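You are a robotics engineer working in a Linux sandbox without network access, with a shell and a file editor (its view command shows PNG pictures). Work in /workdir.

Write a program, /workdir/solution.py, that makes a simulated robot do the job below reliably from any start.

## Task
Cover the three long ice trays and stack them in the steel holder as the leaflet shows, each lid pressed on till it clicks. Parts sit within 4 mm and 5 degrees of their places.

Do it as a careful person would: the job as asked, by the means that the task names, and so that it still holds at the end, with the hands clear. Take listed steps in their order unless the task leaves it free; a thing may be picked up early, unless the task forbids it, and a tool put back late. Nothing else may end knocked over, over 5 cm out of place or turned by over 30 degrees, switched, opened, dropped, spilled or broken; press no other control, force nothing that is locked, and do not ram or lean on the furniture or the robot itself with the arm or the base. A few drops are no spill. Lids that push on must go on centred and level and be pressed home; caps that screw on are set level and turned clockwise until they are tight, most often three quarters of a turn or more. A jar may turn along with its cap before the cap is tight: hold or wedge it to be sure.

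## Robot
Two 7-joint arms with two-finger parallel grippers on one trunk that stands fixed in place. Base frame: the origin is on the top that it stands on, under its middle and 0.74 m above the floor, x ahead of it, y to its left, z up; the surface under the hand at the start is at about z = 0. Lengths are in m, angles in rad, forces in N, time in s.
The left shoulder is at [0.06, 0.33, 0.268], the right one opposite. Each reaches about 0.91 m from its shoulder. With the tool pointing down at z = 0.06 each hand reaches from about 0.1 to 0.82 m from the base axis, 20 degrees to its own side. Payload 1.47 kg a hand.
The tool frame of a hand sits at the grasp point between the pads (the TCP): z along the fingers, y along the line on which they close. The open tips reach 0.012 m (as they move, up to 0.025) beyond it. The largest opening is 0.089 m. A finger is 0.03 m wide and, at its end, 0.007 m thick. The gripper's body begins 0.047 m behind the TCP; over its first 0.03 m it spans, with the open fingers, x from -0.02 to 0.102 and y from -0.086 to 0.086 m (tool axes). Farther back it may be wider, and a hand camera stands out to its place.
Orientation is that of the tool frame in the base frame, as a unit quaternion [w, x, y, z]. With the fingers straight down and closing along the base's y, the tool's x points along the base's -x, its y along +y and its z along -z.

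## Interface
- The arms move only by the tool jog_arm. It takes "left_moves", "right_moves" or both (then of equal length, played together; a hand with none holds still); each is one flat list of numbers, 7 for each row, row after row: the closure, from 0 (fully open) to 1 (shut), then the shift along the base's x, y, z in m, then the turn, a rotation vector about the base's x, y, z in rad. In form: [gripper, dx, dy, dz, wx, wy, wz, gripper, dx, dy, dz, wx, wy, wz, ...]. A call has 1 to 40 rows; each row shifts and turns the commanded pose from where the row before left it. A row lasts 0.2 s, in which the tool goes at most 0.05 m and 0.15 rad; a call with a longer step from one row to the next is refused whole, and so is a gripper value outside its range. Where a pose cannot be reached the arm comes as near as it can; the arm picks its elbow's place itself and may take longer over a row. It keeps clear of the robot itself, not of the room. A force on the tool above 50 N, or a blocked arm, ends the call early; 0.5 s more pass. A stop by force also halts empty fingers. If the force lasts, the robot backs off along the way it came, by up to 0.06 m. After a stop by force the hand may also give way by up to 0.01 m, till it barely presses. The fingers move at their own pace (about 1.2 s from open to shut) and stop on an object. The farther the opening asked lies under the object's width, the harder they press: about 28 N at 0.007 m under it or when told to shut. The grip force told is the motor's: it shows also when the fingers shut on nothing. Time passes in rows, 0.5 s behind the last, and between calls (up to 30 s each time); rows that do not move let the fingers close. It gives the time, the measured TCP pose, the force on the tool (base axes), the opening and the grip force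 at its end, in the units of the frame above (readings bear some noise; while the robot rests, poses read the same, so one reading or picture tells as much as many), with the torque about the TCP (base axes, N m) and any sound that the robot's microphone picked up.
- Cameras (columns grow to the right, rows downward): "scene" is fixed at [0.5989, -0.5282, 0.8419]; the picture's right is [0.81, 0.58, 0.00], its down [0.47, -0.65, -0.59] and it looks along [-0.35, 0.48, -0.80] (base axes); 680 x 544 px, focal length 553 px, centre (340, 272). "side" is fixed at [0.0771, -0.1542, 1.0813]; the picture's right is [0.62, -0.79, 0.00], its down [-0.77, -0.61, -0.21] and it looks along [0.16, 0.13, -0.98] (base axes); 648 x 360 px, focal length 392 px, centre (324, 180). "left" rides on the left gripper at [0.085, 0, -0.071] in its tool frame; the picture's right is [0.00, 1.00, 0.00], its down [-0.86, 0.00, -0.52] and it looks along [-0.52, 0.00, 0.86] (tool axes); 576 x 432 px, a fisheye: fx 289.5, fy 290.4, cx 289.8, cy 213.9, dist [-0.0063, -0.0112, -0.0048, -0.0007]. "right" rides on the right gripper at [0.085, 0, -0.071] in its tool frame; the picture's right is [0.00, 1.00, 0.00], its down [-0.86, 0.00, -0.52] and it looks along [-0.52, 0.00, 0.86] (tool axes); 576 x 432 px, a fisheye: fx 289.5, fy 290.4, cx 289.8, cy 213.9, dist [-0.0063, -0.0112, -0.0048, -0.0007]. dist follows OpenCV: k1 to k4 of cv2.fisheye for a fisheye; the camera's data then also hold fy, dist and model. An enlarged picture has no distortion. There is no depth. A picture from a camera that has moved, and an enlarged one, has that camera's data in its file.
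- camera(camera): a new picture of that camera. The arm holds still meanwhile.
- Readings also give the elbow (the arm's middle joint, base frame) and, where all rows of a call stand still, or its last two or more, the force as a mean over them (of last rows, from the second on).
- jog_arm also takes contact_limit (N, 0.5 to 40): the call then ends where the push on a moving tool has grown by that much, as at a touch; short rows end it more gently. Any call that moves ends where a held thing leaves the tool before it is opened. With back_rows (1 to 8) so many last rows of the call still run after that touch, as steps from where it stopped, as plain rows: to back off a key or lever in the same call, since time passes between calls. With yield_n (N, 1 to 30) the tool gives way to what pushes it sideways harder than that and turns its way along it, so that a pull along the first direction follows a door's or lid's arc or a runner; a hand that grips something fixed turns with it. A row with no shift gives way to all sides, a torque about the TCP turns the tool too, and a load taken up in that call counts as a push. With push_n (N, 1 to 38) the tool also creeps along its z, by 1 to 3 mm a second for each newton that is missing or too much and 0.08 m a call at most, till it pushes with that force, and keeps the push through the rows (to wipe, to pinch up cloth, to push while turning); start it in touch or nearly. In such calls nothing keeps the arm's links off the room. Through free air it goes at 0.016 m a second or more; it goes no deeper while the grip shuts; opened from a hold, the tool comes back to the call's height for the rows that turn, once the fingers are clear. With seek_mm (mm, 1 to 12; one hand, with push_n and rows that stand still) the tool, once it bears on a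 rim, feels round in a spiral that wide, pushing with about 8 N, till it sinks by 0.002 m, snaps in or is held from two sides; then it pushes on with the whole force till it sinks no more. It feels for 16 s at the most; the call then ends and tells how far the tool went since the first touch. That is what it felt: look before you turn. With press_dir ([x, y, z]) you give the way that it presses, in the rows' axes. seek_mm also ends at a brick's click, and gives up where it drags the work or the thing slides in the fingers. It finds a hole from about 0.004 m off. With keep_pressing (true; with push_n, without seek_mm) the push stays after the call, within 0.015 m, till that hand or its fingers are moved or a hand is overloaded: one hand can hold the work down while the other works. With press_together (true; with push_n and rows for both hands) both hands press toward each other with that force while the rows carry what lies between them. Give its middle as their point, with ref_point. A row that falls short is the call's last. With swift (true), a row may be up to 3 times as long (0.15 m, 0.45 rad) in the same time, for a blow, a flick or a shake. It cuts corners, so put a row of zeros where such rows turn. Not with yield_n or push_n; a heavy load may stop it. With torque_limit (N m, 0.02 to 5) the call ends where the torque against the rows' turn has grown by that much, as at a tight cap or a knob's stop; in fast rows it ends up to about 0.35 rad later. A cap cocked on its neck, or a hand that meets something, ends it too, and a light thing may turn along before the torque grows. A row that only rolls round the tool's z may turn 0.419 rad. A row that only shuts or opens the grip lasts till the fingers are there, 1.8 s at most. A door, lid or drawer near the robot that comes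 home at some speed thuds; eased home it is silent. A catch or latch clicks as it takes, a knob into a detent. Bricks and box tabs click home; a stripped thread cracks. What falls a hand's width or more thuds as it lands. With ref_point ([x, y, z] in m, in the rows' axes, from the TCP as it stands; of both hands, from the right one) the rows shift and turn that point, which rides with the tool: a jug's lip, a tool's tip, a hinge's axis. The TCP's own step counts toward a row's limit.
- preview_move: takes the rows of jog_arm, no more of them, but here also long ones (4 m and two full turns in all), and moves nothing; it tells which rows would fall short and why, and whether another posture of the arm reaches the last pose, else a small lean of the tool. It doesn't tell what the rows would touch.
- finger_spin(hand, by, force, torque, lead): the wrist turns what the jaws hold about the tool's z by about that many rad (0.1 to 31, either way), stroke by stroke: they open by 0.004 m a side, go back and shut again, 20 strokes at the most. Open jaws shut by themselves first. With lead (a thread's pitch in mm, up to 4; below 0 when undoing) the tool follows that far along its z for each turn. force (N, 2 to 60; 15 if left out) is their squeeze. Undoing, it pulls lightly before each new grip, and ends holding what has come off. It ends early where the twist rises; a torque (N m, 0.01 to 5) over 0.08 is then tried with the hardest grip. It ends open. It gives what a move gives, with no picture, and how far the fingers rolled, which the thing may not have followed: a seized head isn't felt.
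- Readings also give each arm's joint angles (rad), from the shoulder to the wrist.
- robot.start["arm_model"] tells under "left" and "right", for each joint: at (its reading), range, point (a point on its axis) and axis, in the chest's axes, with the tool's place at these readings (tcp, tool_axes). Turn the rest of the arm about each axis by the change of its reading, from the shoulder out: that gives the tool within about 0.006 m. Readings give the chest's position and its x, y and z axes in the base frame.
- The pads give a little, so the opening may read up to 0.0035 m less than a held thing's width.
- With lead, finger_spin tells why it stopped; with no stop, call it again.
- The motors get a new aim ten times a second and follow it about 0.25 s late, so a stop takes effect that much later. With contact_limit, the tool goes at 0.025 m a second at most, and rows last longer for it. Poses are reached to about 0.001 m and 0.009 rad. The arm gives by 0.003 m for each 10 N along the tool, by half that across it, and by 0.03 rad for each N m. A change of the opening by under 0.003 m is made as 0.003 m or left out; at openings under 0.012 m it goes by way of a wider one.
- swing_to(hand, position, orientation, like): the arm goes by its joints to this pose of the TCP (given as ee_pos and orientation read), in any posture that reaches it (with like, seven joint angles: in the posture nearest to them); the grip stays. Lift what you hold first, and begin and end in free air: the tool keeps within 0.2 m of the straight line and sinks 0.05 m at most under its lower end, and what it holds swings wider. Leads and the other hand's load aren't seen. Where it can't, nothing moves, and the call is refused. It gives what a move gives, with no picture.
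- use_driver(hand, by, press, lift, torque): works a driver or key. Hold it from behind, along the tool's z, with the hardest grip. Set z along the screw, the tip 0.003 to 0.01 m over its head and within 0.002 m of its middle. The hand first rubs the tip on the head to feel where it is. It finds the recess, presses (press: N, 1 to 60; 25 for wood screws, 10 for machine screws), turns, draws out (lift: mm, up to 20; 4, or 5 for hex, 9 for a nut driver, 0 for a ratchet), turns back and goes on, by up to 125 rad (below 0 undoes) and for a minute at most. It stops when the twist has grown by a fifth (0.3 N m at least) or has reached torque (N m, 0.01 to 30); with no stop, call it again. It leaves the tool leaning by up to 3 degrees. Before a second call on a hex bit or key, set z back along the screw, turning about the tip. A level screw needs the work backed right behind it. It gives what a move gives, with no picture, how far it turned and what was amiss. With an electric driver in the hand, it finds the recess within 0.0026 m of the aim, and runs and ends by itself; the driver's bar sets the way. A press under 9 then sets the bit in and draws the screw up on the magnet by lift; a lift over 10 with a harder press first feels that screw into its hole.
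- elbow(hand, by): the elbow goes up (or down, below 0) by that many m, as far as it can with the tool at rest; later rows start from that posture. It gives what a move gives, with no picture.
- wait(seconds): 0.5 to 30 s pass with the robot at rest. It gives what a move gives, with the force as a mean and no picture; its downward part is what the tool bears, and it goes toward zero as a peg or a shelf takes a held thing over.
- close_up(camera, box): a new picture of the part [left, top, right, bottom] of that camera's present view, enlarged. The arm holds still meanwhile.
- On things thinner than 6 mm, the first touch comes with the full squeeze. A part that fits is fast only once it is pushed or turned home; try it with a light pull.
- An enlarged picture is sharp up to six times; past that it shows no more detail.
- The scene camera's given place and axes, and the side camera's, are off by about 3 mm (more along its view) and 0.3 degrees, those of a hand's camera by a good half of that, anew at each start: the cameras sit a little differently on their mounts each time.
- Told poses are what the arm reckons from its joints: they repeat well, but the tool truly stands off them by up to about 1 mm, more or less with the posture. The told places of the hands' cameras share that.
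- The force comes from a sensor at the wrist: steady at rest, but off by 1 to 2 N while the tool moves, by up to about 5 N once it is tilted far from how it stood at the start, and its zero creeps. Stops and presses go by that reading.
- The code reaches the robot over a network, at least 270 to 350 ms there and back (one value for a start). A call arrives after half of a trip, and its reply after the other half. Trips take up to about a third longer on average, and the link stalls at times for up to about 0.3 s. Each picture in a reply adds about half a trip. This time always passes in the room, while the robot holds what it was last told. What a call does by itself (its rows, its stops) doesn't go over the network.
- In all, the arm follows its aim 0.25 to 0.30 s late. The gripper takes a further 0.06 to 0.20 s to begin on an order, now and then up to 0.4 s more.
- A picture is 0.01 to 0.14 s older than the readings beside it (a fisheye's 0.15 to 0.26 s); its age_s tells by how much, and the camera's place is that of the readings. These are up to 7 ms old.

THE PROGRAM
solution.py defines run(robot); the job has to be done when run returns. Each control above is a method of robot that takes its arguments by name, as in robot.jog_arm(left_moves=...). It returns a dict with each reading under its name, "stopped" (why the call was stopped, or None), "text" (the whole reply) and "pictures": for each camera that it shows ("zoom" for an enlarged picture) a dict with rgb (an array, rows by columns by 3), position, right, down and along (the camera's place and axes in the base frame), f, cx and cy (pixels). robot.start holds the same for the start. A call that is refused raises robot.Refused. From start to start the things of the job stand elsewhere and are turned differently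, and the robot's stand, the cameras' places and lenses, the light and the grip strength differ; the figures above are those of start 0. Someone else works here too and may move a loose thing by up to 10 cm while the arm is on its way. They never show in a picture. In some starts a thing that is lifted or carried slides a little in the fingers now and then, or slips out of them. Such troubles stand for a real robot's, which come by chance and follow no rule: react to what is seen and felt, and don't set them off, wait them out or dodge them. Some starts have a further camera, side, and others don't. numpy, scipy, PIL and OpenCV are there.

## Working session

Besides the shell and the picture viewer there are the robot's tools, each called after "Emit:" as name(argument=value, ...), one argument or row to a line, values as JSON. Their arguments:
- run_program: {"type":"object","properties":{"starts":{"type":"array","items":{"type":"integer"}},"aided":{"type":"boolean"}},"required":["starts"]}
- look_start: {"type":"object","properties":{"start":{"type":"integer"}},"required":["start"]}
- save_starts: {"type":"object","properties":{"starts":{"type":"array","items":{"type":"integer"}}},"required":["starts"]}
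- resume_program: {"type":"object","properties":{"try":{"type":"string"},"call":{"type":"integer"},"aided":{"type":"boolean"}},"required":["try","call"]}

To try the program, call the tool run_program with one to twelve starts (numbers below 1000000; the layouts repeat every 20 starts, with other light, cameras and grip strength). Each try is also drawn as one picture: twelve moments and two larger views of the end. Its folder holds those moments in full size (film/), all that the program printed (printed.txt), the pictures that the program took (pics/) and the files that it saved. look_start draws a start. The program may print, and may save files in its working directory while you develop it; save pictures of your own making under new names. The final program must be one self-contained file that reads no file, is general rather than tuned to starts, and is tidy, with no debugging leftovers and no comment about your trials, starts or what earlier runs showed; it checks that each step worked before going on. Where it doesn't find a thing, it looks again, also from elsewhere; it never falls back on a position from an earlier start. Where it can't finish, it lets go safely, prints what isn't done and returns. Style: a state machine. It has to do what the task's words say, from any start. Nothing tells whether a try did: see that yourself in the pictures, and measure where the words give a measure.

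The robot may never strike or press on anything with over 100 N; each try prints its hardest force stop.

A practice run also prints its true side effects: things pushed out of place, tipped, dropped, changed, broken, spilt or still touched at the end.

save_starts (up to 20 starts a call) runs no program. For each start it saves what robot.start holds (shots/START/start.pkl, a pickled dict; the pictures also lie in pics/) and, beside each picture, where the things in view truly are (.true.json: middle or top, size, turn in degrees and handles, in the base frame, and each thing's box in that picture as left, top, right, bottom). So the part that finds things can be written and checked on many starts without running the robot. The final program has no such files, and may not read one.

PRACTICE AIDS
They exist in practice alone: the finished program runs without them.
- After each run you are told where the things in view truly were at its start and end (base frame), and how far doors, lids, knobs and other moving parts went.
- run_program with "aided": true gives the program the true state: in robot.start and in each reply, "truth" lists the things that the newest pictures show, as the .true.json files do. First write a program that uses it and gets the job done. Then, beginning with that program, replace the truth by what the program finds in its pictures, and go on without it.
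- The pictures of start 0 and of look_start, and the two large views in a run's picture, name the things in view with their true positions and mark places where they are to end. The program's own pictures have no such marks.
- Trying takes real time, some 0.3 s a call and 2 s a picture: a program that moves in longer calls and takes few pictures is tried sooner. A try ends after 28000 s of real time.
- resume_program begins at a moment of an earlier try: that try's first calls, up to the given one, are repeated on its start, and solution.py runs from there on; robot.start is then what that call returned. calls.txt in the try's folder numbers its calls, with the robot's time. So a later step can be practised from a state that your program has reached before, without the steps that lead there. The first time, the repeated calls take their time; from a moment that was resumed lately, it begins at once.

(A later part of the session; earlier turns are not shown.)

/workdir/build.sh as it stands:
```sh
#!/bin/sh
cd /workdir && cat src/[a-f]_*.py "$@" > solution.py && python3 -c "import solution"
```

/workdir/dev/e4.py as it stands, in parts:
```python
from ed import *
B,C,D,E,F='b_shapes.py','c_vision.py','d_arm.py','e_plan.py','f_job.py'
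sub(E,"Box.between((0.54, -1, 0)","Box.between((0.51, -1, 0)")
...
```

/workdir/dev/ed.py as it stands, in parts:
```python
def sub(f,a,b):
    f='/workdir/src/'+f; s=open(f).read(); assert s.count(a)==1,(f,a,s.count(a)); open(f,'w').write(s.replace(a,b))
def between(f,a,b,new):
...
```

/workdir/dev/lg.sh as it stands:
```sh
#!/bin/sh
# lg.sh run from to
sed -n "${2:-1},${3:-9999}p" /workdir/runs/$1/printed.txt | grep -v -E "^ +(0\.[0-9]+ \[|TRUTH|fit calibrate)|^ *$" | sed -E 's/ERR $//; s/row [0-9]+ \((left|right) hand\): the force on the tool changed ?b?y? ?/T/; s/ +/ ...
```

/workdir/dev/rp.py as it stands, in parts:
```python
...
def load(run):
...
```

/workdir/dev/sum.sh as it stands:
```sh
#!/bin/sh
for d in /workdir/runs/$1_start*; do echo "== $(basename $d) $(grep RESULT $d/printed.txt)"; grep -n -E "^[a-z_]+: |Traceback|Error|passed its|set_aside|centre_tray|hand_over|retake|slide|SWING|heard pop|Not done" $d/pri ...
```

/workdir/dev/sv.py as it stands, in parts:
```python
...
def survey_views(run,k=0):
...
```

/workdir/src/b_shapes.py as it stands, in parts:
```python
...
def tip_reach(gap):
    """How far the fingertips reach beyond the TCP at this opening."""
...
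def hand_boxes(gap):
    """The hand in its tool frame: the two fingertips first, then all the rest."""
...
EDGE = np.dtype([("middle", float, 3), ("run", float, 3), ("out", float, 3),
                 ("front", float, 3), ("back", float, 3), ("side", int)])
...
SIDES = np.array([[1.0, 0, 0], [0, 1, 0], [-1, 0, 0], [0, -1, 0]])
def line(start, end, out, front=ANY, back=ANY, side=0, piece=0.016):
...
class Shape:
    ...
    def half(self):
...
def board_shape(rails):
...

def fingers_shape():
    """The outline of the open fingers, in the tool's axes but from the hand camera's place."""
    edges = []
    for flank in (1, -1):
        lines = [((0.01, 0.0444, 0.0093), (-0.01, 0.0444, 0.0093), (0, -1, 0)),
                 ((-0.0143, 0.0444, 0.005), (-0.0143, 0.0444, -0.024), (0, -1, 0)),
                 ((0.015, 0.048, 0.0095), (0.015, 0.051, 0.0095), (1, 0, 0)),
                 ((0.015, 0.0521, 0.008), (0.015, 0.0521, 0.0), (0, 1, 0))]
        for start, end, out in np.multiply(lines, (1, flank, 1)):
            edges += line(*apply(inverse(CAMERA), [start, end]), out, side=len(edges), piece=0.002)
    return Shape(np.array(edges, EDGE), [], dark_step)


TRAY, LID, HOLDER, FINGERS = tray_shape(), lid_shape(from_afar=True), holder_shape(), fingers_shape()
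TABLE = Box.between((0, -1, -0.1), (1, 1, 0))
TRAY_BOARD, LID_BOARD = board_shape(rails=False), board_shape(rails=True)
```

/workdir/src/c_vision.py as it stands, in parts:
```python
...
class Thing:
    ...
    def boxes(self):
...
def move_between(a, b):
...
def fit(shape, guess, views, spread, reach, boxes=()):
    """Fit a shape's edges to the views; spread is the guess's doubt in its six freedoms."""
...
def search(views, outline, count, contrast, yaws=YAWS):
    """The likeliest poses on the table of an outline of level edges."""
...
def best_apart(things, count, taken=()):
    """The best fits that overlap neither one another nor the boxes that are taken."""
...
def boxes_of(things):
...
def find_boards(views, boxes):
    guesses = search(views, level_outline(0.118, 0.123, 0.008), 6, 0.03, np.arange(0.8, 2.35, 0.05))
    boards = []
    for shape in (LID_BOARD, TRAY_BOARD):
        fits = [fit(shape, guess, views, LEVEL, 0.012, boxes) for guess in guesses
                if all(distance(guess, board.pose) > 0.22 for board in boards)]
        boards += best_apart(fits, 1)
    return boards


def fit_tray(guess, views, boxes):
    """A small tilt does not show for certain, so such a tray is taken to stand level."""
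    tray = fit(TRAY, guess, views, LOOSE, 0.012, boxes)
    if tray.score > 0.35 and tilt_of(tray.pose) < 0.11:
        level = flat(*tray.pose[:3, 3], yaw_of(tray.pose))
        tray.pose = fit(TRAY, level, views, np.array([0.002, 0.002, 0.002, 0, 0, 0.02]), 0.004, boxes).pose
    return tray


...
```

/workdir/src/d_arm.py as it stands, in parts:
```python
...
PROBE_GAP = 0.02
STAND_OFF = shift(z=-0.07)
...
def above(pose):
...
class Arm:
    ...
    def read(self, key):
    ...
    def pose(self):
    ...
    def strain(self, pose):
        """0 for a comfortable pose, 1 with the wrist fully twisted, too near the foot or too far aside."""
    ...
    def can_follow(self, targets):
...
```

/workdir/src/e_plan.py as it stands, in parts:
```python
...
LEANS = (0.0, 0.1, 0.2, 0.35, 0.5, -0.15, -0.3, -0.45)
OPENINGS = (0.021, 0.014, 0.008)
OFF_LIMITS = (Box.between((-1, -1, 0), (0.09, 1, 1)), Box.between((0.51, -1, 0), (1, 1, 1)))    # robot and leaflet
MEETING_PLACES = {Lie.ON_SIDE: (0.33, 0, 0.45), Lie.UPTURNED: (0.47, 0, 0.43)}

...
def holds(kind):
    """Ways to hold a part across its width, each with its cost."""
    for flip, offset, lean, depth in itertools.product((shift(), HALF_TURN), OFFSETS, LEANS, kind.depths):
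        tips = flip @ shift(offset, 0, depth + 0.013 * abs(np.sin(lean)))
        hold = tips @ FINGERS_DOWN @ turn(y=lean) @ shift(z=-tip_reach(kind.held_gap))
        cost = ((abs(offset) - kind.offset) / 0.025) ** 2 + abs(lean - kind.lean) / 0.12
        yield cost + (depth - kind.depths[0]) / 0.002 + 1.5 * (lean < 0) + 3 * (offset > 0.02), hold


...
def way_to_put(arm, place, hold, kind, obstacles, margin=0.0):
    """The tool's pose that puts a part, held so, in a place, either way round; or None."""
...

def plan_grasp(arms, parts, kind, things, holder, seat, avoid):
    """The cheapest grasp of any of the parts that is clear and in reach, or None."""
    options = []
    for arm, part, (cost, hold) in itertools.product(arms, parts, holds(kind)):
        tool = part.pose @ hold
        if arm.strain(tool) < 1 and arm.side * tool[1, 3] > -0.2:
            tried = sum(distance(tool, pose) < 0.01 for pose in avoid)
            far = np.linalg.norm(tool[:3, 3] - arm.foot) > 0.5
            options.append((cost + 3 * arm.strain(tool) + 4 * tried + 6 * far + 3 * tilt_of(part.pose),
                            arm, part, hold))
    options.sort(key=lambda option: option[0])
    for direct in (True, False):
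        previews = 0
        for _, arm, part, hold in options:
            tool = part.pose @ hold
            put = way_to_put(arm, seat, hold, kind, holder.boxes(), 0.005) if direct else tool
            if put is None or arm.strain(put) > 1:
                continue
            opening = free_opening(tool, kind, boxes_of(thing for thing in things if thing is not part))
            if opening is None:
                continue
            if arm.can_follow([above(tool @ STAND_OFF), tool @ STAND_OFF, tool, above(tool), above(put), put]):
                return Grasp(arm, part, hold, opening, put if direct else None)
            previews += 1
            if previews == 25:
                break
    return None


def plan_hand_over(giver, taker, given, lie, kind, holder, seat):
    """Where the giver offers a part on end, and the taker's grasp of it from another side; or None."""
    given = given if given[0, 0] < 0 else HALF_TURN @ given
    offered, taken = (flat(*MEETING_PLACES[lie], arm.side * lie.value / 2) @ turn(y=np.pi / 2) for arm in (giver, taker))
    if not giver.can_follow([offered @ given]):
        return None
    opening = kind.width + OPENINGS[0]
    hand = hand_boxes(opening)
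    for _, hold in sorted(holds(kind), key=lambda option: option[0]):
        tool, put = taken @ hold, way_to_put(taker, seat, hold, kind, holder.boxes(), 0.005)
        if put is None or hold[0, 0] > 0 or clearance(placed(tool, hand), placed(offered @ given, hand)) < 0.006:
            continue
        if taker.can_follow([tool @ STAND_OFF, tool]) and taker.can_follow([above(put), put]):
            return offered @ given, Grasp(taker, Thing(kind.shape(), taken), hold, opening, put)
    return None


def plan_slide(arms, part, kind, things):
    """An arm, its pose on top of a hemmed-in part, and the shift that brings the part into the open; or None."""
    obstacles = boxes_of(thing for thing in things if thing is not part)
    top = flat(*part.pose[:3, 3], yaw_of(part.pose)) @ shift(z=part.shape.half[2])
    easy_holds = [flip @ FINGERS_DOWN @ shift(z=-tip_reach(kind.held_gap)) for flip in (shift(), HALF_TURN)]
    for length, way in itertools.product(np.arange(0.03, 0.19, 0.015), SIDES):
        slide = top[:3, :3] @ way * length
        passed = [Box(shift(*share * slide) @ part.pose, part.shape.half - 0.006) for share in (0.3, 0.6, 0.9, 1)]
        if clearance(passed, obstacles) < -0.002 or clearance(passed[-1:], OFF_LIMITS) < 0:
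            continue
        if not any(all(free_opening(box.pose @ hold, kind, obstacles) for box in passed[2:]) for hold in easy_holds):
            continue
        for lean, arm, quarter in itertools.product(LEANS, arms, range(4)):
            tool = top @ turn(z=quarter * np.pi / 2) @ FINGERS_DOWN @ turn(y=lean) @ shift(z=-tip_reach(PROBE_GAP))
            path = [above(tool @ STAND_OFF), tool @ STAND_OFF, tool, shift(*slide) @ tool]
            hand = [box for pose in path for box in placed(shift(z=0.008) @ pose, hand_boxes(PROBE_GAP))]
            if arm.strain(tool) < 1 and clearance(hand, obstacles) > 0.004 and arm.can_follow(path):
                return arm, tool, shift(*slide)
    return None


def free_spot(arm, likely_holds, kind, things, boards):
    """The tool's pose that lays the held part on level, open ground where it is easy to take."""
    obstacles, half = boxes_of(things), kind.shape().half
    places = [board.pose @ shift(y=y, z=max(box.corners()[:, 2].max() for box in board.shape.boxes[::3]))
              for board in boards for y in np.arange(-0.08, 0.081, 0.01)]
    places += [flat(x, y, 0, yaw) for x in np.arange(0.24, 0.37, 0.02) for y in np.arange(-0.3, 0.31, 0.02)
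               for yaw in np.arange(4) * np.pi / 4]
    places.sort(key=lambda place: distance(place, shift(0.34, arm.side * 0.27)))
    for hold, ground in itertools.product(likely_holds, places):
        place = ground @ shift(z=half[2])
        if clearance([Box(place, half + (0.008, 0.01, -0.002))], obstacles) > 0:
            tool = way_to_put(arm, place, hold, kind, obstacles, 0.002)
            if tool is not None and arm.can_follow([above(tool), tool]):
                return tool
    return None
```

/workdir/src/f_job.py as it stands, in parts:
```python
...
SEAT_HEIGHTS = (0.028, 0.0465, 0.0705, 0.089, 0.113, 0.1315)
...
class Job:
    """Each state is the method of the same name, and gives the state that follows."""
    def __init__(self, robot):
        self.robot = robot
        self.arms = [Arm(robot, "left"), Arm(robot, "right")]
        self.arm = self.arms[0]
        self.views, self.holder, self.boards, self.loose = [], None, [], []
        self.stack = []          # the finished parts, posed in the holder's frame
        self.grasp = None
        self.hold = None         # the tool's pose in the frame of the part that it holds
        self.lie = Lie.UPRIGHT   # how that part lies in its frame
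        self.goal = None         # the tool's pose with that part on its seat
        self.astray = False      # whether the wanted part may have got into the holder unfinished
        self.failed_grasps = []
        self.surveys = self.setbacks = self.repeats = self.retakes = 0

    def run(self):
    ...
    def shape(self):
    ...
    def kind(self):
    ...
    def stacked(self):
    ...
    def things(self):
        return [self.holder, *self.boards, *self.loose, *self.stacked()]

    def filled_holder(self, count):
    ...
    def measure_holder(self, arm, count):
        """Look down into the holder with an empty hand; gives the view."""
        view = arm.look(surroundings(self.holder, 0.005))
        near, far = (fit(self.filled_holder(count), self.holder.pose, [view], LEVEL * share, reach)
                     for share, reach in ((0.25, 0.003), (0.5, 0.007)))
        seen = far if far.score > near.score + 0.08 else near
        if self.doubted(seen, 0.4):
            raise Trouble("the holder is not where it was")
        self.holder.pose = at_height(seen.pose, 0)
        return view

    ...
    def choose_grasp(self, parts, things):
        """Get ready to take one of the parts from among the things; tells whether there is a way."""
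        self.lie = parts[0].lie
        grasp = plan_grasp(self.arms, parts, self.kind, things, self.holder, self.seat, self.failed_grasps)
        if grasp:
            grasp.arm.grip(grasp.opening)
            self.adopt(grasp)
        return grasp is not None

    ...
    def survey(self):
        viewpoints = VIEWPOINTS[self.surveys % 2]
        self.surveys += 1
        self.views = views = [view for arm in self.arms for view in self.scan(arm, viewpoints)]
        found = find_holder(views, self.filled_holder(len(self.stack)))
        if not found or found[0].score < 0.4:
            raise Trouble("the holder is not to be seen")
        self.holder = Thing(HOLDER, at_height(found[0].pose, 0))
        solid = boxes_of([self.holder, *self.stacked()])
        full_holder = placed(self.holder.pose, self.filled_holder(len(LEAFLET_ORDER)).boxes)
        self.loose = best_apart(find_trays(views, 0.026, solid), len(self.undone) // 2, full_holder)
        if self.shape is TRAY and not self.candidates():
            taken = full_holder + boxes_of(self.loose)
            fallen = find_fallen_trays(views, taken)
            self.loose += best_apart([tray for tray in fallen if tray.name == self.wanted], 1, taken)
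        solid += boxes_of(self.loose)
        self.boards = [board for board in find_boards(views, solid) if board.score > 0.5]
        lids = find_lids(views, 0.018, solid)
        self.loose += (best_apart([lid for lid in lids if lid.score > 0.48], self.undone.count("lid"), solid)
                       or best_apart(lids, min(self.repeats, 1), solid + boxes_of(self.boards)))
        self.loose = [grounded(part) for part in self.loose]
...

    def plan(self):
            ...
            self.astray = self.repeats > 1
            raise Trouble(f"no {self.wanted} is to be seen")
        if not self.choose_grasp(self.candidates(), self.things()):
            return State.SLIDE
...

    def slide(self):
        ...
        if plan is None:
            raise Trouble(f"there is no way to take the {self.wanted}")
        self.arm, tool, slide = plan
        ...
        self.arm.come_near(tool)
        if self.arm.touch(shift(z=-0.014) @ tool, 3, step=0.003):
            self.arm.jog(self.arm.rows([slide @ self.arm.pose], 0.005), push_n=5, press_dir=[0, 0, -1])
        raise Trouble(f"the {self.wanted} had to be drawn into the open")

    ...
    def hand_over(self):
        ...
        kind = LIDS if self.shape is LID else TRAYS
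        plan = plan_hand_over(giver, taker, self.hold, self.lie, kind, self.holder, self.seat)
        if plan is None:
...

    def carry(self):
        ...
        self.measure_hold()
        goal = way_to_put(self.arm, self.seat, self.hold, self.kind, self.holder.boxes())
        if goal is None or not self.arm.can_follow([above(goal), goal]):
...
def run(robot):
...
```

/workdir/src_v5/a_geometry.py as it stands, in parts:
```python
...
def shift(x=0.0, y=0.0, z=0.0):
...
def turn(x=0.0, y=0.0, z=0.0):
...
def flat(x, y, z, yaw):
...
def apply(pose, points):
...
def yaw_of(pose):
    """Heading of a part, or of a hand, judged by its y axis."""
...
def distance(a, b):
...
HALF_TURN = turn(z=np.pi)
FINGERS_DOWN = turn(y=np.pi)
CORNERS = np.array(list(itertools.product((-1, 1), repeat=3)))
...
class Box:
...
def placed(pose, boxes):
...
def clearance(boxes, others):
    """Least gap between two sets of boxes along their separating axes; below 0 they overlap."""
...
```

Emit:
run_program(
  starts=[40,43,44,48,49,56,53,50],
  aided=true,
)

```text
start 40: the program ran to its end; ended at 832 s after 516 calls; force stops 0; side effects: none; picture: runs/031_start40/film.png
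truly, at the start (base frame, m): steel freezer holder middle [0.349, 0.049, 0.065], turned 84.0 degrees; long black ice tray middle [0.333, 0.313, 0.028], turned -94.0 degrees; long red ice tray middle [0.415, 0.307, 0.028], turned -94.0 degrees; long teal ice tray middle [0.25, 0.318, 0.028], turned -94.0 degrees; long milky lid middle [0.224, -0.212, 0.015], turned 92.0 degrees; long milky lid middle [0.353, -0.271, 0.022], turned -79.0 degrees; long milky lid middle [0.435, -0.256, 0.022], turned -79.0 degrees; ice tray leaflet middle [0.62, 0.007, 0.133], turned -89.0 degrees; blue lid board middle [0.353, -0.271, 0.008], turned -79.0 degrees; blue tray board middle [0.333, 0.313, 0.006], turned -94.0 degrees
truly, at the end (base frame, m): steel freezer holder middle [0.349, 0.048, 0.065], turned 84.0 degrees; long black ice tray middle [0.349, 0.047, 0.028], turned -96.0 degrees; long red ice tray middle [0.349, 0.048, 0.071], turned -96.0 degrees; long teal ice tray middle [0.35, 0.047, 0.113], turned -96.0 degrees; long milky lid middle [0.35, 0.047, 0.132], turned 84.0 degrees; long milky lid middle [0.349, 0.048, 0.089], turned -96.0 degrees; long milky lid middle [0.349, 0.047, 0.047], turned 84.0 degrees; blue tray board middle [0.333, 0.313, 0.006], turned -94.0 degrees; blue lid board middle [0.353, -0.271, 0.008], turned -79.0 degrees

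start 43: the program ran to its end; ended at 1301 s after 849 calls; force stops 0; side effects: none; picture: runs/031_start43/film.png
truly, at the start (base frame, m): steel freezer holder middle [0.327, 0.034, 0.065], turned -41.0 degrees; long black ice tray middle [0.307, 0.314, 0.028], turned -103.0 degrees; long red ice tray middle [0.388, 0.295, 0.028], turned -103.0 degrees; long teal ice tray middle [0.227, 0.333, 0.028], turned -103.0 degrees; long milky lid middle [0.228, -0.231, 0.019], turned 117.0 degrees; long milky lid middle [0.357, -0.247, 0.022], turned -87.0 degrees; long milky lid middle [0.446, -0.179, 0.019], turned 87.0 degrees; blue tray board middle [0.307, 0.314, 0.006], turned -103.0 degrees; ice tray leaflet middle [0.609, 0.023, 0.133], turned -92.0 degrees; blue lid board middle [0.357, -0.247, 0.008], turned -87.0 degrees
truly, at the end (base frame, m): steel freezer holder middle [0.328, 0.035, 0.065], turned -41.0 degrees; long black ice tray middle [0.328, 0.034, 0.028], turned -41.0 degrees; long red ice tray middle [0.328, 0.035, 0.071], turned -41.0 degrees; long teal ice tray middle [0.328, 0.036, 0.113], turned -41.0 degrees; long milky lid middle [0.328, 0.035, 0.089], turned -41.0 degrees; long milky lid middle [0.328, 0.036, 0.132], turned -41.0 degrees; long milky lid middle [0.328, 0.034, 0.047], turned 139.0 degrees; blue tray board middle [0.307, 0.315, 0.006], turned -103.0 degrees; blue lid board middle [0.352, -0.247, 0.008], turned -86.0 degrees

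start 44: the program ran to its end; ended at 1980 s after 1217 calls; force stops 1, the hardest at 50 N; side effects: none; picture: runs/031_start44/film.png
truly, at the start (base frame, m): steel freezer holder middle [0.308, -0.026, 0.065], turned 168.0 degrees; long black ice tray middle [0.333, 0.236, 0.028], turned -101.0 degrees; long red ice tray middle [0.415, 0.221, 0.028], turned -101.0 degrees; long teal ice tray middle [0.252, 0.252, 0.028], turned -101.0 degrees; long milky lid middle [0.227, -0.259, 0.019], turned -111.0 degrees; long milky lid middle [0.34, -0.318, 0.022], turned -88.0 degrees; long milky lid middle [0.423, -0.314, 0.022], turned -88.0 degrees; ice tray leaflet middle [0.614, -0.097, 0.133], turned -93.0 degrees; blue tray board middle [0.333, 0.236, 0.006], turned -101.0 degrees; blue lid board middle [0.34, -0.318, 0.008], turned -88.0 degrees
truly, at the end (base frame, m): steel freezer holder middle [0.308, -0.026, 0.065], turned 168.0 degrees; long black ice tray middle [0.308, -0.026, 0.028], turned -12.0 degrees; long red ice tray middle [0.308, -0.025, 0.071], turned -12.0 degrees; long teal ice tray middle [0.307, -0.026, 0.113], turned -12.0 degrees; long milky lid middle [0.308, -0.025, 0.089], turned 168.0 degrees; long milky lid middle [0.286, -0.122, 0.007], turned 165.0 degrees; long milky lid middle [0.308, -0.026, 0.047], turned 168.0 degrees; blue lid board middle [0.34, -0.318, 0.008], turned -88.0 degrees; blue tray board middle [0.333, 0.236, 0.006], turned -101.0 degrees

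start 48: the program ran to its end; ended at 1496 s after 1045 calls; force stops 0; side effects: none; picture: runs/031_start48/film.png
truly, at the start (base frame, m): steel freezer holder middle [0.353, -0.082, 0.065], turned 30.0 degrees; long black ice tray middle [0.329, 0.246, 0.028], turned -103.0 degrees; long red ice tray middle [0.41, 0.228, 0.028], turned -103.0 degrees; long teal ice tray middle [0.248, 0.264, 0.028], turned -103.0 degrees; long milky lid middle [0.246, -0.318, 0.022], turned -107.0 degrees; long milky lid middle [0.325, -0.342, 0.022], turned -107.0 degrees; long milky lid middle [0.405, -0.366, 0.022], turned -107.0 degrees; ice tray leaflet middle [0.61, -0.124, 0.133], turned -92.0 degrees; blue tray board middle [0.329, 0.246, 0.006], turned -103.0 degrees
truly, at the end (base frame, m): steel freezer holder middle [0.353, -0.082, 0.065], turned 30.0 degrees; long black ice tray middle [0.353, -0.082, 0.028], turned -150.0 degrees; long red ice tray middle [0.353, -0.082, 0.071], turned 29.0 degrees; long teal ice tray middle [0.353, -0.082, 0.113], turned -150.0 degrees; long milky lid middle [0.353, -0.082, 0.089], turned -151.0 degrees; long milky lid middle [0.353, -0.082, 0.047], turned -151.0 degrees; long milky lid middle [0.391, -0.155, 0.007], turned -155.0 degrees; blue lid board middle [0.325, -0.342, 0.008], turned -107.0 degrees; blue tray board middle [0.329, 0.246, 0.006], turned -103.0 degrees

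start 49: the program ran to its end; ended at 1188 s after 751 calls; force stops 0; side effects: none; picture: runs/031_start49/film.png
truly, at the start (base frame, m): steel freezer holder middle [0.36, 0.051, 0.065], turned 174.0 degrees; long black ice tray middle [0.314, 0.273, 0.028], turned -90.0 degrees; long red ice tray middle [0.397, 0.272, 0.028], turned -90.0 degrees; long teal ice tray middle [0.231, 0.273, 0.028], turned -90.0 degrees; long milky lid middle [0.266, -0.31, 0.019], turned -92.0 degrees; long milky lid middle [0.375, -0.199, 0.017], turned 84.0 degrees; long milky lid middle [0.456, -0.323, 0.022], turned -92.0 degrees; blue lid board middle [0.373, -0.32, 0.008], turned -92.0 degrees; blue tray board middle [0.314, 0.273, 0.006], turned -90.0 degrees; ice tray leaflet middle [0.624, -0.048, 0.133], turned -90.0 degrees
truly, at the end (base frame, m): steel freezer holder middle [0.36, 0.05, 0.065], turned 174.0 degrees; long black ice tray middle [0.361, 0.05, 0.028], turned -6.0 degrees; long red ice tray middle [0.361, 0.051, 0.071], turned -6.0 degrees; long teal ice tray middle [0.36, 0.052, 0.113], turned 174.0 degrees; long milky lid middle [0.361, 0.051, 0.089], turned 174.0 degrees; long milky lid middle [0.36, 0.052, 0.132], turned -6.0 degrees; long milky lid middle [0.361, 0.05, 0.047], turned 174.0 degrees; blue lid board middle [0.371, -0.32, 0.008], turned -92.0 degrees; blue tray board middle [0.314, 0.273, 0.006], turned -90.0 degrees

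start 56: the program ran to its end; ended at 752 s after 486 calls; force stops 0; side effects: none; picture: runs/031_start56/film.png
truly, at the start (base frame, m): steel freezer holder middle [0.32, -0.09, 0.065], turned -99.0 degrees; long black ice tray middle [0.273, 0.186, 0.028], turned -91.0 degrees; long red ice tray middle [0.356, 0.184, 0.028], turned -91.0 degrees; long teal ice tray middle [0.19, 0.188, 0.028], turned -91.0 degrees; long milky lid middle [0.184, -0.385, 0.022], turned 85.0 degrees; long milky lid middle [0.285, -0.369, 0.022], turned -107.0 degrees; long milky lid middle [0.361, -0.404, 0.022], turned -103.0 degrees; ice tray leaflet middle [0.549, -0.034, 0.133], turned -91.0 degrees; blue lid board middle [0.28, -0.385, 0.008], turned -103.0 degrees; blue tray board middle [0.273, 0.186, 0.006], turned -91.0 degrees
truly, at the end (base frame, m): steel freezer holder middle [0.32, -0.09, 0.065], turned -99.0 degrees; long black ice tray middle [0.321, -0.09, 0.028], turned -99.0 degrees; long red ice tray middle [0.321, -0.09, 0.071], turned -99.0 degrees; long teal ice tray middle [0.32, -0.091, 0.113], turned -98.0 degrees; long milky lid middle [0.32, -0.091, 0.132], turned -99.0 degrees; long milky lid middle [0.321, -0.09, 0.089], turned -99.0 degrees; long milky lid middle [0.321, -0.09, 0.047], turned -99.0 degrees; blue lid board middle [0.281, -0.385, 0.008], turned -103.0 degrees; blue tray board middle [0.273, 0.186, 0.006], turned -91.0 degrees

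start 53: the program ran to its end; ended at 746 s after 474 calls; force stops 0; side effects: none; picture: runs/031_start53/film.png
truly, at the start (base frame, m): steel freezer holder middle [0.302, 0.077, 0.065], turned -158.0 degrees; long black ice tray middle [0.274, 0.306, 0.029], turned -112.0 degrees; long red ice tray middle [0.371, 0.302, 0.028], turned -111.0 degrees; long teal ice tray middle [0.215, 0.361, 0.028], turned -111.0 degrees; long milky lid middle [0.196, -0.149, 0.018], turned -152.0 degrees; long milky lid middle [0.321, -0.208, 0.022], turned 77.0 degrees; long milky lid middle [0.379, -0.255, 0.022], turned -106.0 degrees; ice tray leaflet middle [0.568, 0.094, 0.133], turned -91.0 degrees; blue tray board middle [0.293, 0.331, 0.006], turned -111.0 degrees; blue lid board middle [0.299, -0.233, 0.008], turned -106.0 degrees
truly, at the end (base frame, m): steel freezer holder middle [0.302, 0.077, 0.065], turned -158.0 degrees; long black ice tray middle [0.302, 0.077, 0.028], turned 22.0 degrees; long red ice tray middle [0.303, 0.077, 0.071], turned -158.0 degrees; long teal ice tray middle [0.304, 0.077, 0.113], turned 22.0 degrees; long milky lid middle [0.304, 0.077, 0.132], turned -158.0 degrees; long milky lid middle [0.303, 0.077, 0.089], turned 22.0 degrees; long milky lid middle [0.302, 0.077, 0.047], turned -158.0 degrees; blue tray board middle [0.293, 0.331, 0.006], turned -111.0 degrees; blue lid board middle [0.299, -0.233, 0.008], turned -106.0 degrees

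start 50: the program ran to its end; ended at 1569 s after 1075 calls; force stops 0; side effects: none; picture: runs/031_start50/film.png
truly, at the start (base frame, m): steel freezer holder middle [0.383, -0.094, 0.065], turned -1.0 degrees; long black ice tray middle [0.331, 0.158, 0.028], turned -81.0 degrees; long red ice tray middle [0.413, 0.171, 0.028], turned -81.0 degrees; long teal ice tray middle [0.249, 0.145, 0.028], turned -81.0 degrees; long milky lid middle [0.253, -0.295, 0.022], turned -112.0 degrees; long milky lid middle [0.33, -0.326, 0.022], turned -112.0 degrees; long milky lid middle [0.433, -0.415, 0.018], turned 97.0 degrees; ice tray leaflet middle [0.607, -0.104, 0.133], turned -90.0 degrees; blue tray board middle [0.331, 0.158, 0.006], turned -81.0 degrees; blue lid board middle [0.33, -0.326, 0.008], turned -112.0 degrees
truly, at the end (base frame, m): steel freezer holder middle [0.383, -0.094, 0.065], turned -1.0 degrees; long black ice tray middle [0.383, -0.094, 0.028], turned -1.0 degrees; long red ice tray middle [0.384, -0.094, 0.071], turned -1.0 degrees; long teal ice tray middle [0.384, -0.095, 0.113], turned -1.0 degrees; long milky lid middle [0.384, -0.094, 0.089], turned 179.0 degrees; long milky lid middle [0.383, -0.094, 0.047], turned 179.0 degrees; long milky lid middle [0.387, -0.17, 0.011], turned 165.0 degrees; blue lid board middle [0.33, -0.326, 0.008], turned -112.0 degrees; blue tray board middle [0.331, 0.158, 0.006], turned -81.0 degrees
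```

```bash
cd /workdir; dev/sum.sh 031 30 | sed 's/ is not where it was/ NWIW/g; s/is to be seen/ITBS/g; s/had to be drawn into the open/DRAWN/g; s/there is no way to take the/NOWAY/g; s/[0-9]*:[0-9]*\] slide [0-9]|//g; s/[0-9]*:carry: SLIP|//g'
```

```text
== 031_start40 RESULT 6 setbacks 2 cpu 58
45:inject: lid 0.032 [([-1.0, -0.0, 52.0], 0, 180)]|67:196] retake 1|68:201] hand_over 1|160:inject: lid 0.028 [([-1.0, 26.0, 137.0], 0, 5)]|172:470] retake 5|
== 031_start43 RESULT 6 setbacks 6 cpu 141
46:inject: lid 0.076 [([-72.0, -81.0, 7.0], -1, 0)]|73:approach: the lid NWIW|143:inject: lid 0.030 [([7.0, -30.0, 137.0], 1, 0), ([-72.0, -81.0, 7.0], -1, 0)]|163:440] retake 3|166:retake: the fingers met something|179:502] retake 3|207:inject: teal tray 0.052 [([11.0, 152.0, 24.0], 40, 90)]|226:636] hand_over 4|232:659] hand_over 4|278:pick: SLIP|
== 031_start44 RESULT 5 setbacks 13 cpu 315
46:inject: lid 0.075 [([1.0, 80.0, 7.0], 0, 180)]|117:inject: lid 0.039 [([-10.0, 77.0, 19.0], -4, 177), ([3.0, 84.0, 7.0], -2, 180)]|142:slide: the lid DRAWN|159:     jog {'push_n': 5, 'press_dir': [0, 0, -1]} row 5 (left hand): the force on the tool passed its | heard None z 0.0422  F [|160:slide: the left arm was stopped in row 5 (left hand): the force on the tool passed its limit at 50 N (the readings are from af|178:slide: the lid DRAWN|231:616] retake 3|232:621] hand_over 3|234:hand_over: SLIP|289:731] retake 3|290:736] hand_over 3|351:832] centre_tray 4|364:slide: the lid DRAWN|379:slide: the lid DRAWN|394:slide: the lid DRAWN|409:slide: the lid DRAWN|424:slide: the lid DRAWN|439:slide: the lid DRAWN|
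== 031_start48 RESULT 5 setbacks 13 cpu 254
66:inject: red tray 0.044 []|87:231] hand_over 2|137:inject: lid 0.064 [([-4.0, -82.0, 7.0], -5, 0)]|200:slide: NOWAY lid|211:plan: no lid ITBS|224:slide: NOWAY lid|235:plan: no lid ITBS|254:slide: NOWAY lid|265:plan: no lid ITBS|283:slide: NOWAY lid|296:slide: NOWAY lid|309:slide: NOWAY lid|320:plan: no lid ITBS|338:slide: NOWAY lid|341:Not done: lid|
== 031_start49 RESULT 6 setbacks 4 cpu 115
72:173] centre_tray 2|90:inject: lid 0.050 [([-24.0, 78.0, 11.0], 5, 171)]|142:inject: teal tray 0.059 [([9.0, -151.0, 30.0], 6, 179)]|161:429] hand_over 4|206:slide: the lid DRAWN|228:inject: lid 0.075 []|266:683] retake 5|267:688] hand_over 5|
== 031_start50 RESULT 5 setbacks 13 cpu 273
84:inject: lid 0.040 [([5.0, -76.0, 11.0], -14, 174)]|149:approach: something is in the hand's way|165:approach: something is in the hand's way|181:approach: something is in the hand's way|197:approach: something is in the hand's way|213:approach: something is in the hand's way|231:pick: the fingers met something|249:pick: the fingers met something|267:pick: the fingers met something|285:pick: the fingers met something|303:pick: the fingers met something|322:pick: the fingers met something|340:pick: the fingers met something|344:Not done: lid|
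== 031_start53 RESULT 6 setbacks 2 cpu 57
123:inject: lid 0.026 [([-0.0, 24.0, 137.0], 0, 5)]|136:331] retake 5|143:set_down: SLIP|160:429] retake 5|
== 031_start56 RESULT 6 setbacks 1 cpu 41
133:inject: lid 0.071 []|170:419] retake 5|171:424] hand_over 5|
```

```bash
cd /workdir && sed -n '146,160p' runs/031_start44/printed.txt | grep -v -E "parked|^ +0\." | cut -c1-330; dev/lg.sh 031_start44 356 410 150| grep -v -E "parked|grasp|recover"; echo; dev/lg.sh 031_start48 196 256 150 | grep -E "lid 0|survey|slide:"; echo; dev/lg.sh 031_start50 140 250 170 | grep -E "lid 0|grasp|jog|fit app"
```

```text
      teal tray 0.75 [252.  251.   27.6] [-1.  -0.2 -0.4  0.2  0.   0. ]
      lid 0.64 [ 299.  -114.8   18.8] [ -0.2   0.8  -0.2   0.4   2.5 177. ]
      TRUTH [(' free', [0.308, -0.026, 0.065], 168.0, 0), ('black', [0.308, -0.026, 0.028], -12.0, 0), ('red i', [0.308, -0.025, 0.071], -12.0, 0), ('teal ', [0.252, 0.252, 0.028], -101.0, 0), ('milky', [0.299, -0.114, 0.019], 166.0, 177), ('milky', [0.287, -0.114, 0.007], 166.0, 180), ('milky', [0.308, -0.026, 0.047], 168.0, 0)
[694s call 445] plan 3
     grasp right off [ -0.   0. -11.] lean -0.00 open 0.074 True UPRIGHT strain 0.00
[694s call 445] slide 3
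     jog {'contact_limit': 3} row 29 (left hand): the force on the tool changed b | heard None z 0.0425  F [-0.4 -0.1  0.7] 0.02 0.2
     jog {'contact_limit': 3} row 3 (left hand): the force on the tool changed by | heard None z 0.0426  F [-0.4 -0.3  1. ] 0.02 0.0
     jog {'push_n': 5, 'press_dir': [0, 0, -1]} row 5 (left hand): the force on the tool passed its | heard None z 0.0422  F [-0.6  0.1  3.2] 0.02 0.2
slide: the left arm was stopped in row 5 (left hand): the force on the tool passed its limit at 50 N (the readings are from after the stop); the commanded pose is now the measured one
[1353s call 842] check_tray 4
 fit fit_seated_tray 0.84 moved [ 0.8 -0.2 0.5 0. -0.2 -0.2] ERR [ 0.1 0.3 0.5 -0.4 0.2 0. ]
[1355s call 844] advance 5
[1360s call 846] plan 5
[1360s call 846] slide 5
 short ['left hand out of reach, approached as far as the arm can: row 3 (row 3: joint 1 at its end (1 is at the shoulder); short by 0.004 m and 0.0 r
slide: the lid had to be drawn into the open
[1398s call 856] survey 5
 lid 0.61 [ 286. -122.3 6.5] [ -0.1 0.3 -0.5 0.5 0. 180. ]
[1439s call 904] plan 5
[1439s call 904] slide 5
 short ['left hand out of reach, approached as far as the arm can: row 3 (row 3: joint 1 at its end (1 is at the shoulder); short by 0.004 m and 0.0 r
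slide: the lid had to be drawn into the open
[1488s call 914] survey 5
 lid 0.57 [ 285.8 -122.8 6.5] [ 0. 0.8 -0.5 0.5 0. 180. ]
[1531s call 966] plan 5
[1531s call 966] slide 5
 short ['left hand out of reach, approached as far as the arm can: row 5 (row 5: joint 1 at its end (1 is at the shoulder); short by 0.004 m and 0.0 r
slide: the lid had to be drawn into the open
[1584s call 976] survey 5
 lid 0.61 [ 286.1 -122.1 6.5] [ -0.1 0. -0.5 0.3 0. 180. ]
[1629s call 1024] plan 5
[1629s call 1024] slide 5
 short ['left hand out of reach, approached as far as the arm can: row 14 (row 14: joint 1 at its end (1 is at the shoulder); short by 0.004 m and 0.0
slide: the lid had to be drawn into the open

slide: there is no way to take the lid
[755s call 466] survey 5
[810s call 516] survey 5
 lid 0.73 [ 390.3 -154.1 6.5] [-0.2 1.1 -0.5 -0.5 0. 0. ]
slide: there is no way to take the lid
[878s call 570] survey 5
[938s call 620] survey 5
 lid 0.74 [ 390.2 -154.6 6.5] [-0.5 0.7 -0.5 -0.6 0. 0. ]
slide: there is no way to take the lid
[1042s call 694] survey 5

 grasp right off [-60. 0. 0.7] lean -0.45 open 0.067 False UPRIGHT strain 0.00
 jog {'contact_limit': 6} T z 0.1635 F [-0.1 0.1 0.5] 0.0668 0.0
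 jog {'contact_limit': 6} T z 0.1524 F [-0.1 -0.4 1.2] 0.0668 0.0
 lid 0.74 [ 388. -172. 10.4] [ -1.5 1.7 -0.6 -0.5 5.3 174. ]
 grasp right off [-60. 0. 2.7] lean -0.45 open 0.074 False UPRIGHT strain 0.00
 jog {'contact_limit': 6} T z 0.1477 F [-0.1 -0.5 1. ] 0.0736 0.0
 jog {'contact_limit': 6} T z 0.1411 F [-0.7 -0.6 2. ] 0.0736 0.0
 lid 0.75 [ 388.6 -171.8 10.4] [ -2. 1.3 -0.6 -0.4 4.2 174. ]
 grasp right off [-60. 0. 0.7] lean -0.45 open 0.067 False UPRIGHT strain 0.00
 jog {'contact_limit': 6} T z 0.1386 F [ 0. -0.1 0.4] 0.0668 0.2
 jog {'contact_limit': 6} T z 0.1310 F [-0.6 -0.6 2.4] 0.0668 0.1
 lid 0.74 [ 388.6 -171.8 10.5] [ -2. 1.4 -0.5 -0.5 5.2 174. ]
 grasp right off [-60. 0. 2.7] lean -0.45 open 0.074 False UPRIGHT strain 0.00
 jog {'contact_limit': 6} T z 0.1281 F [ 0.2 -0.1 0.9] 0.0736 0.0
 jog {'contact_limit': 6} T z 0.1148 F [ 0. -0.5 0.6] 0.0736 0.0
 lid 0.75 [ 388.8 -171.6 10.4] [ -2.2 1. -0.6 -0.4 3.7 174. ]
 grasp right off [-60. 0. 0.7] lean -0.45 open 0.067 False UPRIGHT strain 0.00
 jog {'contact_limit': 6} T z 0.1066 F [0.1 0.1 1. ] 0.0668 0.1
 jog {'contact_limit': 6} T z 0.0984 F [0.1 0.5 0.7] 0.0664 0.0
 lid 0.73 [ 388.6 -171.8 10.6] [ -2.1 1.3 -0.4 -0.6 5.3 174. ]
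 grasp right off [-60. 0. 2.7] lean -0.45 open 0.074 False UPRIGHT strain 0.00
 fit approach 0.91 moved [-5.4 -1.7 -0.1 -0. -0. 0.3] ERR [ -7.5 -0.3 -0.4 -0.3 5.3 174. ]
 jog {'contact_limit': 4} T z 0.0793 F [-3.7 -0.8 5.9] 0.0736 0.1
 jog {'contact_limit': 4} T z 0.0783 F [-1.3 -0.5 3.1] 0.0736 0.0
 lid 0.74 [ 388.7 -171.7 10.5] [ -2. 1.2 -0.5 -0.3 3.8 174. ]
 grasp right off [-60. 0. 0.7] lean -0.45 open 0.067 False UPRIGHT strain 0.00
 fit approach 0.80 moved [-6. -1.2 -0.1 -0. -0.1 -0. ] ERR [ -8. 0. -0.6 -0.3 3.9 174. ]
 jog {'contact_limit': 4} T z 0.0795 F [-3.1 -0.9 5.8] 0.0664 0.0
 jog {'contact_limit': 4} T z 0.0752 F [-1.2 -0.1 3.4] 0.0664 0.1
```

```bash
cd /workdir && python3 -c "
import cv2,numpy as np,glob
ims=[cv2.imread(f'runs/031_start{s}/film.png')[600:,70:570] for s in (44,48,50)]
cv2.imwrite('pics/ends.png',np.hstack(ims))"
```

```text
(no output)
```

View /workdir/pics/ends.png

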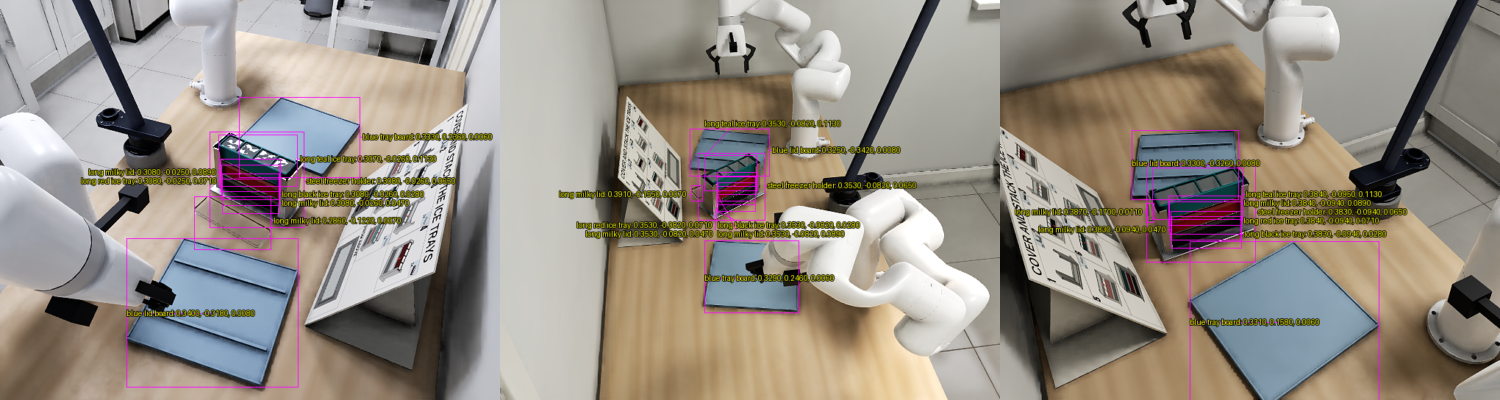

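```bash
cd /workdir/dev && cat > e5.py <<'E'
from ed import *
B,C,D,E,F='b_shapes.py','c_vision.py','d_arm.py','e_plan.py','f_job.py'
sub(B,'''def fingers_shape():''','''def leaflet_shape():
    """The front of the standing leaflet, from the middle of its foot."""
    slant, edges = turn(y=0.349), []
    for side, y in enumerate((-0.21, -0.105, 0, 0.105)):
        edges += line((0, y, 0), (0, y + 0.105, 0), SIDES[2], side=side)
    for side, y in ((4, 0.21), (5, -0.21)):
        edges += line(*apply(slant, [(0, y, 0.01), (0, y, 0.2)]), (0, y, 0), side=side)
    return Shape(np.array(edges, EDGE), placed(slant, [Box.between((0, -0.21, 0), (0.05, 0.21, 0.285))]), colour_step)


def fingers_shape():''')
sub(B,"TRAY_BOARD, LID_BOARD = board_shape(rails=False), board_shape(rails=True)","TRAY_BOARD, LID_BOARD, LEAFLET = board_shape(rails=False), board_shape(rails=True), leaflet_shape()")
sub(C,'''def fit_tray(''','''def find_leaflet(views, boxes):
    guesses = search(views, LEAFLET.edges[LEAFLET.edges["side"] < 4], 4, 0.06, np.arange(-0.2, 0.21, 0.0125))
    spread = np.array([0.004, 0.015, 0, 0, 0, 0.015])
    fits = [fit(LEAFLET, guess @ shift(y=y), views, spread, 0.03, boxes) for guess in guesses for y in (-0.03, 0, 0.03)]
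    return best_apart(fits, 1)


def fit_tray(''')
E
python3 e5.py; cat > t9.py <<'E'
from sv import *
import json
def one(run):
    V,T=survey_views(run,0); t0=time.time(); n=int(run.split('start')[1])%20
    J=json.load(open(glob.glob(f'/workdir/shots/{n}/pics/*scene.true.json')[0])); J=J['things'] if isinstance(J,dict) else J
    t=[t for t in J if 'leaflet' in t['name']][0]; P=flat(*t['centre'][:2],0,np.radians(t['yaw']+90))@shift(x=-.0965)
    h=[t for t in J if 'holder' in t['name']][0]
    L=find_leaflet(V,placed(flat(*h['centre'][:2],0,np.radians(h['yaw'])),HOLDER.boxes))
    return run,[('%.2f'%l.score,move_between(P,l.pose)[[0,1,5]]*(1e3,1e3,57)) for l in L],round(time.time()-t0)
if __name__=='__main__':
    runs=[d.split('/')[-2] for a in('021','029') for d in sorted(glob.glob(f'/workdir/runs/{a}*/pics.pkl'))]
    with Pool(2) as p:
        for r in p.imap(one,runs): print(*r)
E
python3 t9.py
```

```text
021_start46 [('0.48', array([1.21, 0.03, 0.15]))] 5
021_start47 [('0.54', array([ 1.03,  0.35, -0.06]))] 5
021_start48 [('0.63', array([ 0.77, -1.07,  0.1 ]))] 5
021_start49 [('0.53', array([ 3.67, -1.93,  0.53]))] 4
021_start50 [('0.51', array([  0.94, -10.26,   0.17]))] 5
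021_start51 [('0.62', array([ 0.35, -0.98, -0.17]))] 5
021_start52 [('0.52', array([ 0.12, -2.92,  0.61]))] 5
021_start53 [('0.45', array([ 0.27,  1.41, -0.08]))] 5
021_start54 [('0.61', array([ 1.19, -1.09,  0.33]))] 5
021_start55 [('0.54', array([ 0.63, -5.9 , -0.19]))] 5
021_start56 [('0.44', array([ 4.24, -0.23,  0.52]))] 6
021_start57 [('0.48', array([ 1.38,  0.41, -0.32]))] 5
029_start40 [('0.50', array([ 0.99,  1.24, -0.69]))] 5
029_start41 [('0.44', array([ 0.17,  1.26, -0.17]))] 5
029_start42 [('0.47', array([ 0.52, -0.65,  0.33]))] 5
029_start43 [('0.49', array([ 1.1 , -0.3 ,  0.68]))] 5
029_start44 [('0.53', array([ 0.92, -1.15, -0.6 ]))] 5
029_start45 [('0.53', array([ 1.37,  2.82, -0.52]))] 5
029_start48 [('0.60', array([ 1.09, -0.91,  0.03]))] 5
029_start49 [('0.51', array([ 1.42, -2.38, -0.04]))] 4
```

```bash
cd /workdir/dev && cat > e6.py <<'E'
from ed import *
B,C,D,E,F='b_shapes.py','c_vision.py','d_arm.py','e_plan.py','f_job.py'
sub(C,'''for y in (-0.03, 0, 0.03)]
    return best_apart(fits, 1)''','''for y in (-0.03, 0, 0.03)]
    return [leaflet for leaflet in best_apart(fits, 1) if leaflet.score > 0.33]''')
sub(C,'''        boards += best_apart(fits, 1)
    return boards''','''        boards += best_apart(fits, 1)
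    return [board for board in boards if board.score > 0.5]''')
sub(F,"self.boards = [board for board in find_boards(views, solid) if board.score > 0.5]","self.boards, self.leaflets = find_boards(views, solid), find_leaflets(views, solid)")
sub(C,"def find_leaflet(","def find_leaflets(")
sub(F,"        self.views, self.holder, self.boards, self.loose = [], None, [], []\n","        self.holder = None\n        self.views, self.boards, self.leaflets, self.loose = [], [], [], []\n")
sub(F,'''        return [self.holder, *self.boards, *self.loose, *self.stacked()]
''','''        return [self.holder, *self.boards, *self.leaflets, *self.loose, *self.stacked()]

    def walls(self):
        """What a hand in the holder has to keep clear of."""
        return boxes_of([self.holder, *self.leaflets])
''')
sub(F,"things, self.holder, self.seat, self.failed_grasps","things, self.walls(), self.seat, self.failed_grasps")
sub(F,"kind, self.holder, self.seat)","kind, self.walls(), self.seat)")
sub(F,"self.hold, self.kind, self.holder.boxes())","self.hold, self.kind, self.walls())")
sub(E,"things, holder, seat, avoid","things, walls, seat, avoid")
sub(E,"way_to_put(arm, seat, hold, kind, holder.boxes(), 0.005)","way_to_put(arm, seat, hold, kind, walls, 0.005)")
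sub(E,"kind, holder, seat):","kind, walls, seat):")
sub(E,"way_to_put(taker, seat, hold, kind, holder.boxes(), 0.005)","way_to_put(taker, seat, hold, kind, walls, 0.005)")
between(E,"OFF_LIMITS =","MEETING_PLACES =","ROBOT_STRIP = Box.between((-1, -1, 0), (0.09, 1, 0.1))\n")
between(E,"def plan_slide(","def free_spot(",'''def plan_slide(arms, part, kind, things):
    """An arm, its pose on top of a hemmed-in part, and the shift that gives the part most room; or None."""
    obstacles = [ROBOT_STRIP, *boxes_of(thing for thing in things if thing is not part)]
    level = flat(*part.pose[:3, 3], yaw_of(part.pose))
    grasping = placed(FINGERS_DOWN @ shift(z=-tip_reach(kind.width)), hand_boxes(kind.width + OPENINGS[1]))

    def worth(slide):
        passed = [Box(shift(*share * slide) @ part.pose, part.shape.half - (0.025, 0.004, 0.005))
                  for share in (0.3, 0.6, 1)]
        if clearance(passed, obstacles) < -0.002:
            return -np.inf
        room = max(clearance(placed(shift(*slide) @ level @ flip, grasping), obstacles) for flip in FLIPS)
        return min(room, 0.008) - 0.04 * np.linalg.norm(slide)

    slides = [length * (level @ turn(z=heading))[:3, 0]
              for length in np.arange(0.02, 0.19, 0.015) for heading in np.arange(16) * np.pi / 8]
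    arms = sorted(arms, key=lambda arm: distance(level, shift(*arm.foot)))
    for slide, arm, lean, quarter in itertools.product(sorted(slides, key=worth)[:-5:-1], arms, LEANS, range(4)):
        tips = level @ flat(0, 0, part.shape.half[2], quarter * np.pi / 2)
        tool = tips @ FINGERS_DOWN @ turn(y=lean) @ shift(z=-tip_reach(PROBE_GAP))
        path = [above(tool @ STAND_OFF), tool @ STAND_OFF, tool, shift(*slide) @ tool]
        hand = [box for pose in path for box in placed(pose, hand_boxes(PROBE_GAP)[2:])]
        if arm.strain(tool) < 1 and clearance(hand, obstacles) > 0.004 and arm.can_follow(path):
            return arm, tool, shift(*slide)
    return None


''')
sub(F,"shift(z=-0.014) @ tool, 3, step=0.003","shift(z=-0.018) @ tool, 3, step=0.003")
sub(F,"push_n=5, press_dir=[0, 0, -1])","push_n=5, press_dir=[0, 0, -1],\n                         contact_limit=14)")
import re
for f in (E,F):
    p='/workdir/src/'+f; s=open(p).read(); open(p,'w').write(s.replace("(shift(), HALF_TURN)","FLIPS"))
sub('a_geometry.py',"FINGERS_DOWN =","FLIPS = (shift(), HALF_TURN)\nFINGERS_DOWN =")
E
python3 e6.py; cd ..; for s in 44 48 50; do grep -E "advance 5|plan 3" runs/031_start$s/printed.txt | head -5; done; ls dev/*.py | tr '\n' ' '; grep -l "robot.start\|stack" dev/*.py | head -20
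```

```text
[449s call 280] plan 3
[610s call 385] plan 3
[694s call 445] plan 3
[790s call 509] plan 3
[894s call 569] plan 3
[454s call 278] plan 3
[601s call 379] plan 3
[739s call 462] advance 5
[270s call 172] plan 3
[416s call 273] plan 3
[555s call 360] advance 5
dev/ap.py dev/base.py dev/cal.py dev/dlib.py dev/ds.py dev/e1.py dev/e2.py dev/e3.py dev/e4.py dev/e5.py dev/e6.py dev/e7.py dev/ed.py dev/flip.py dev/fs.py dev/ho.py dev/ho2.py dev/hook.py dev/hs.py dev/inject.py dev/inject2.py dev/mh.py dev/rp.py dev/sb.py dev/slips.py dev/sv.py dev/sv2.py dev/t1.py dev/t2.py dev/t3.py dev/t4.py dev/t5.py dev/t6.py dev/t7.py dev/t8.py dev/t9.py dev/x1.py dev/x2.py dev/x3.py dev/x4.py dev/base.py
dev/cal.py
dev/dlib.py
dev/e1.py
dev/e6.py
dev/flip.py
dev/hook.py
dev/inject2.py
dev/t3.py
dev/x1.py
```

```bash
cd /workdir && cat > dev/res.py <<'E'


# ---- dev: resume with N parts done
_ji=Job.__init__
def _j2(s,r):
    r.start=dict(r.r.wait(seconds=.5)); r.start['pictures']={c:r.r.camera(camera=c)['pictures'][c] for c in('left','right')}
    _ji(s,r); s.stack=[Thing(LID if i%2 else TRAY,shift(z=SEAT_HEIGHTS[i])) for i in range(DONE)]
Job.__init__=_j2
DONE=5
E
./build.sh dev/hook.py dev/res.py
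```

```text
(no output)
```

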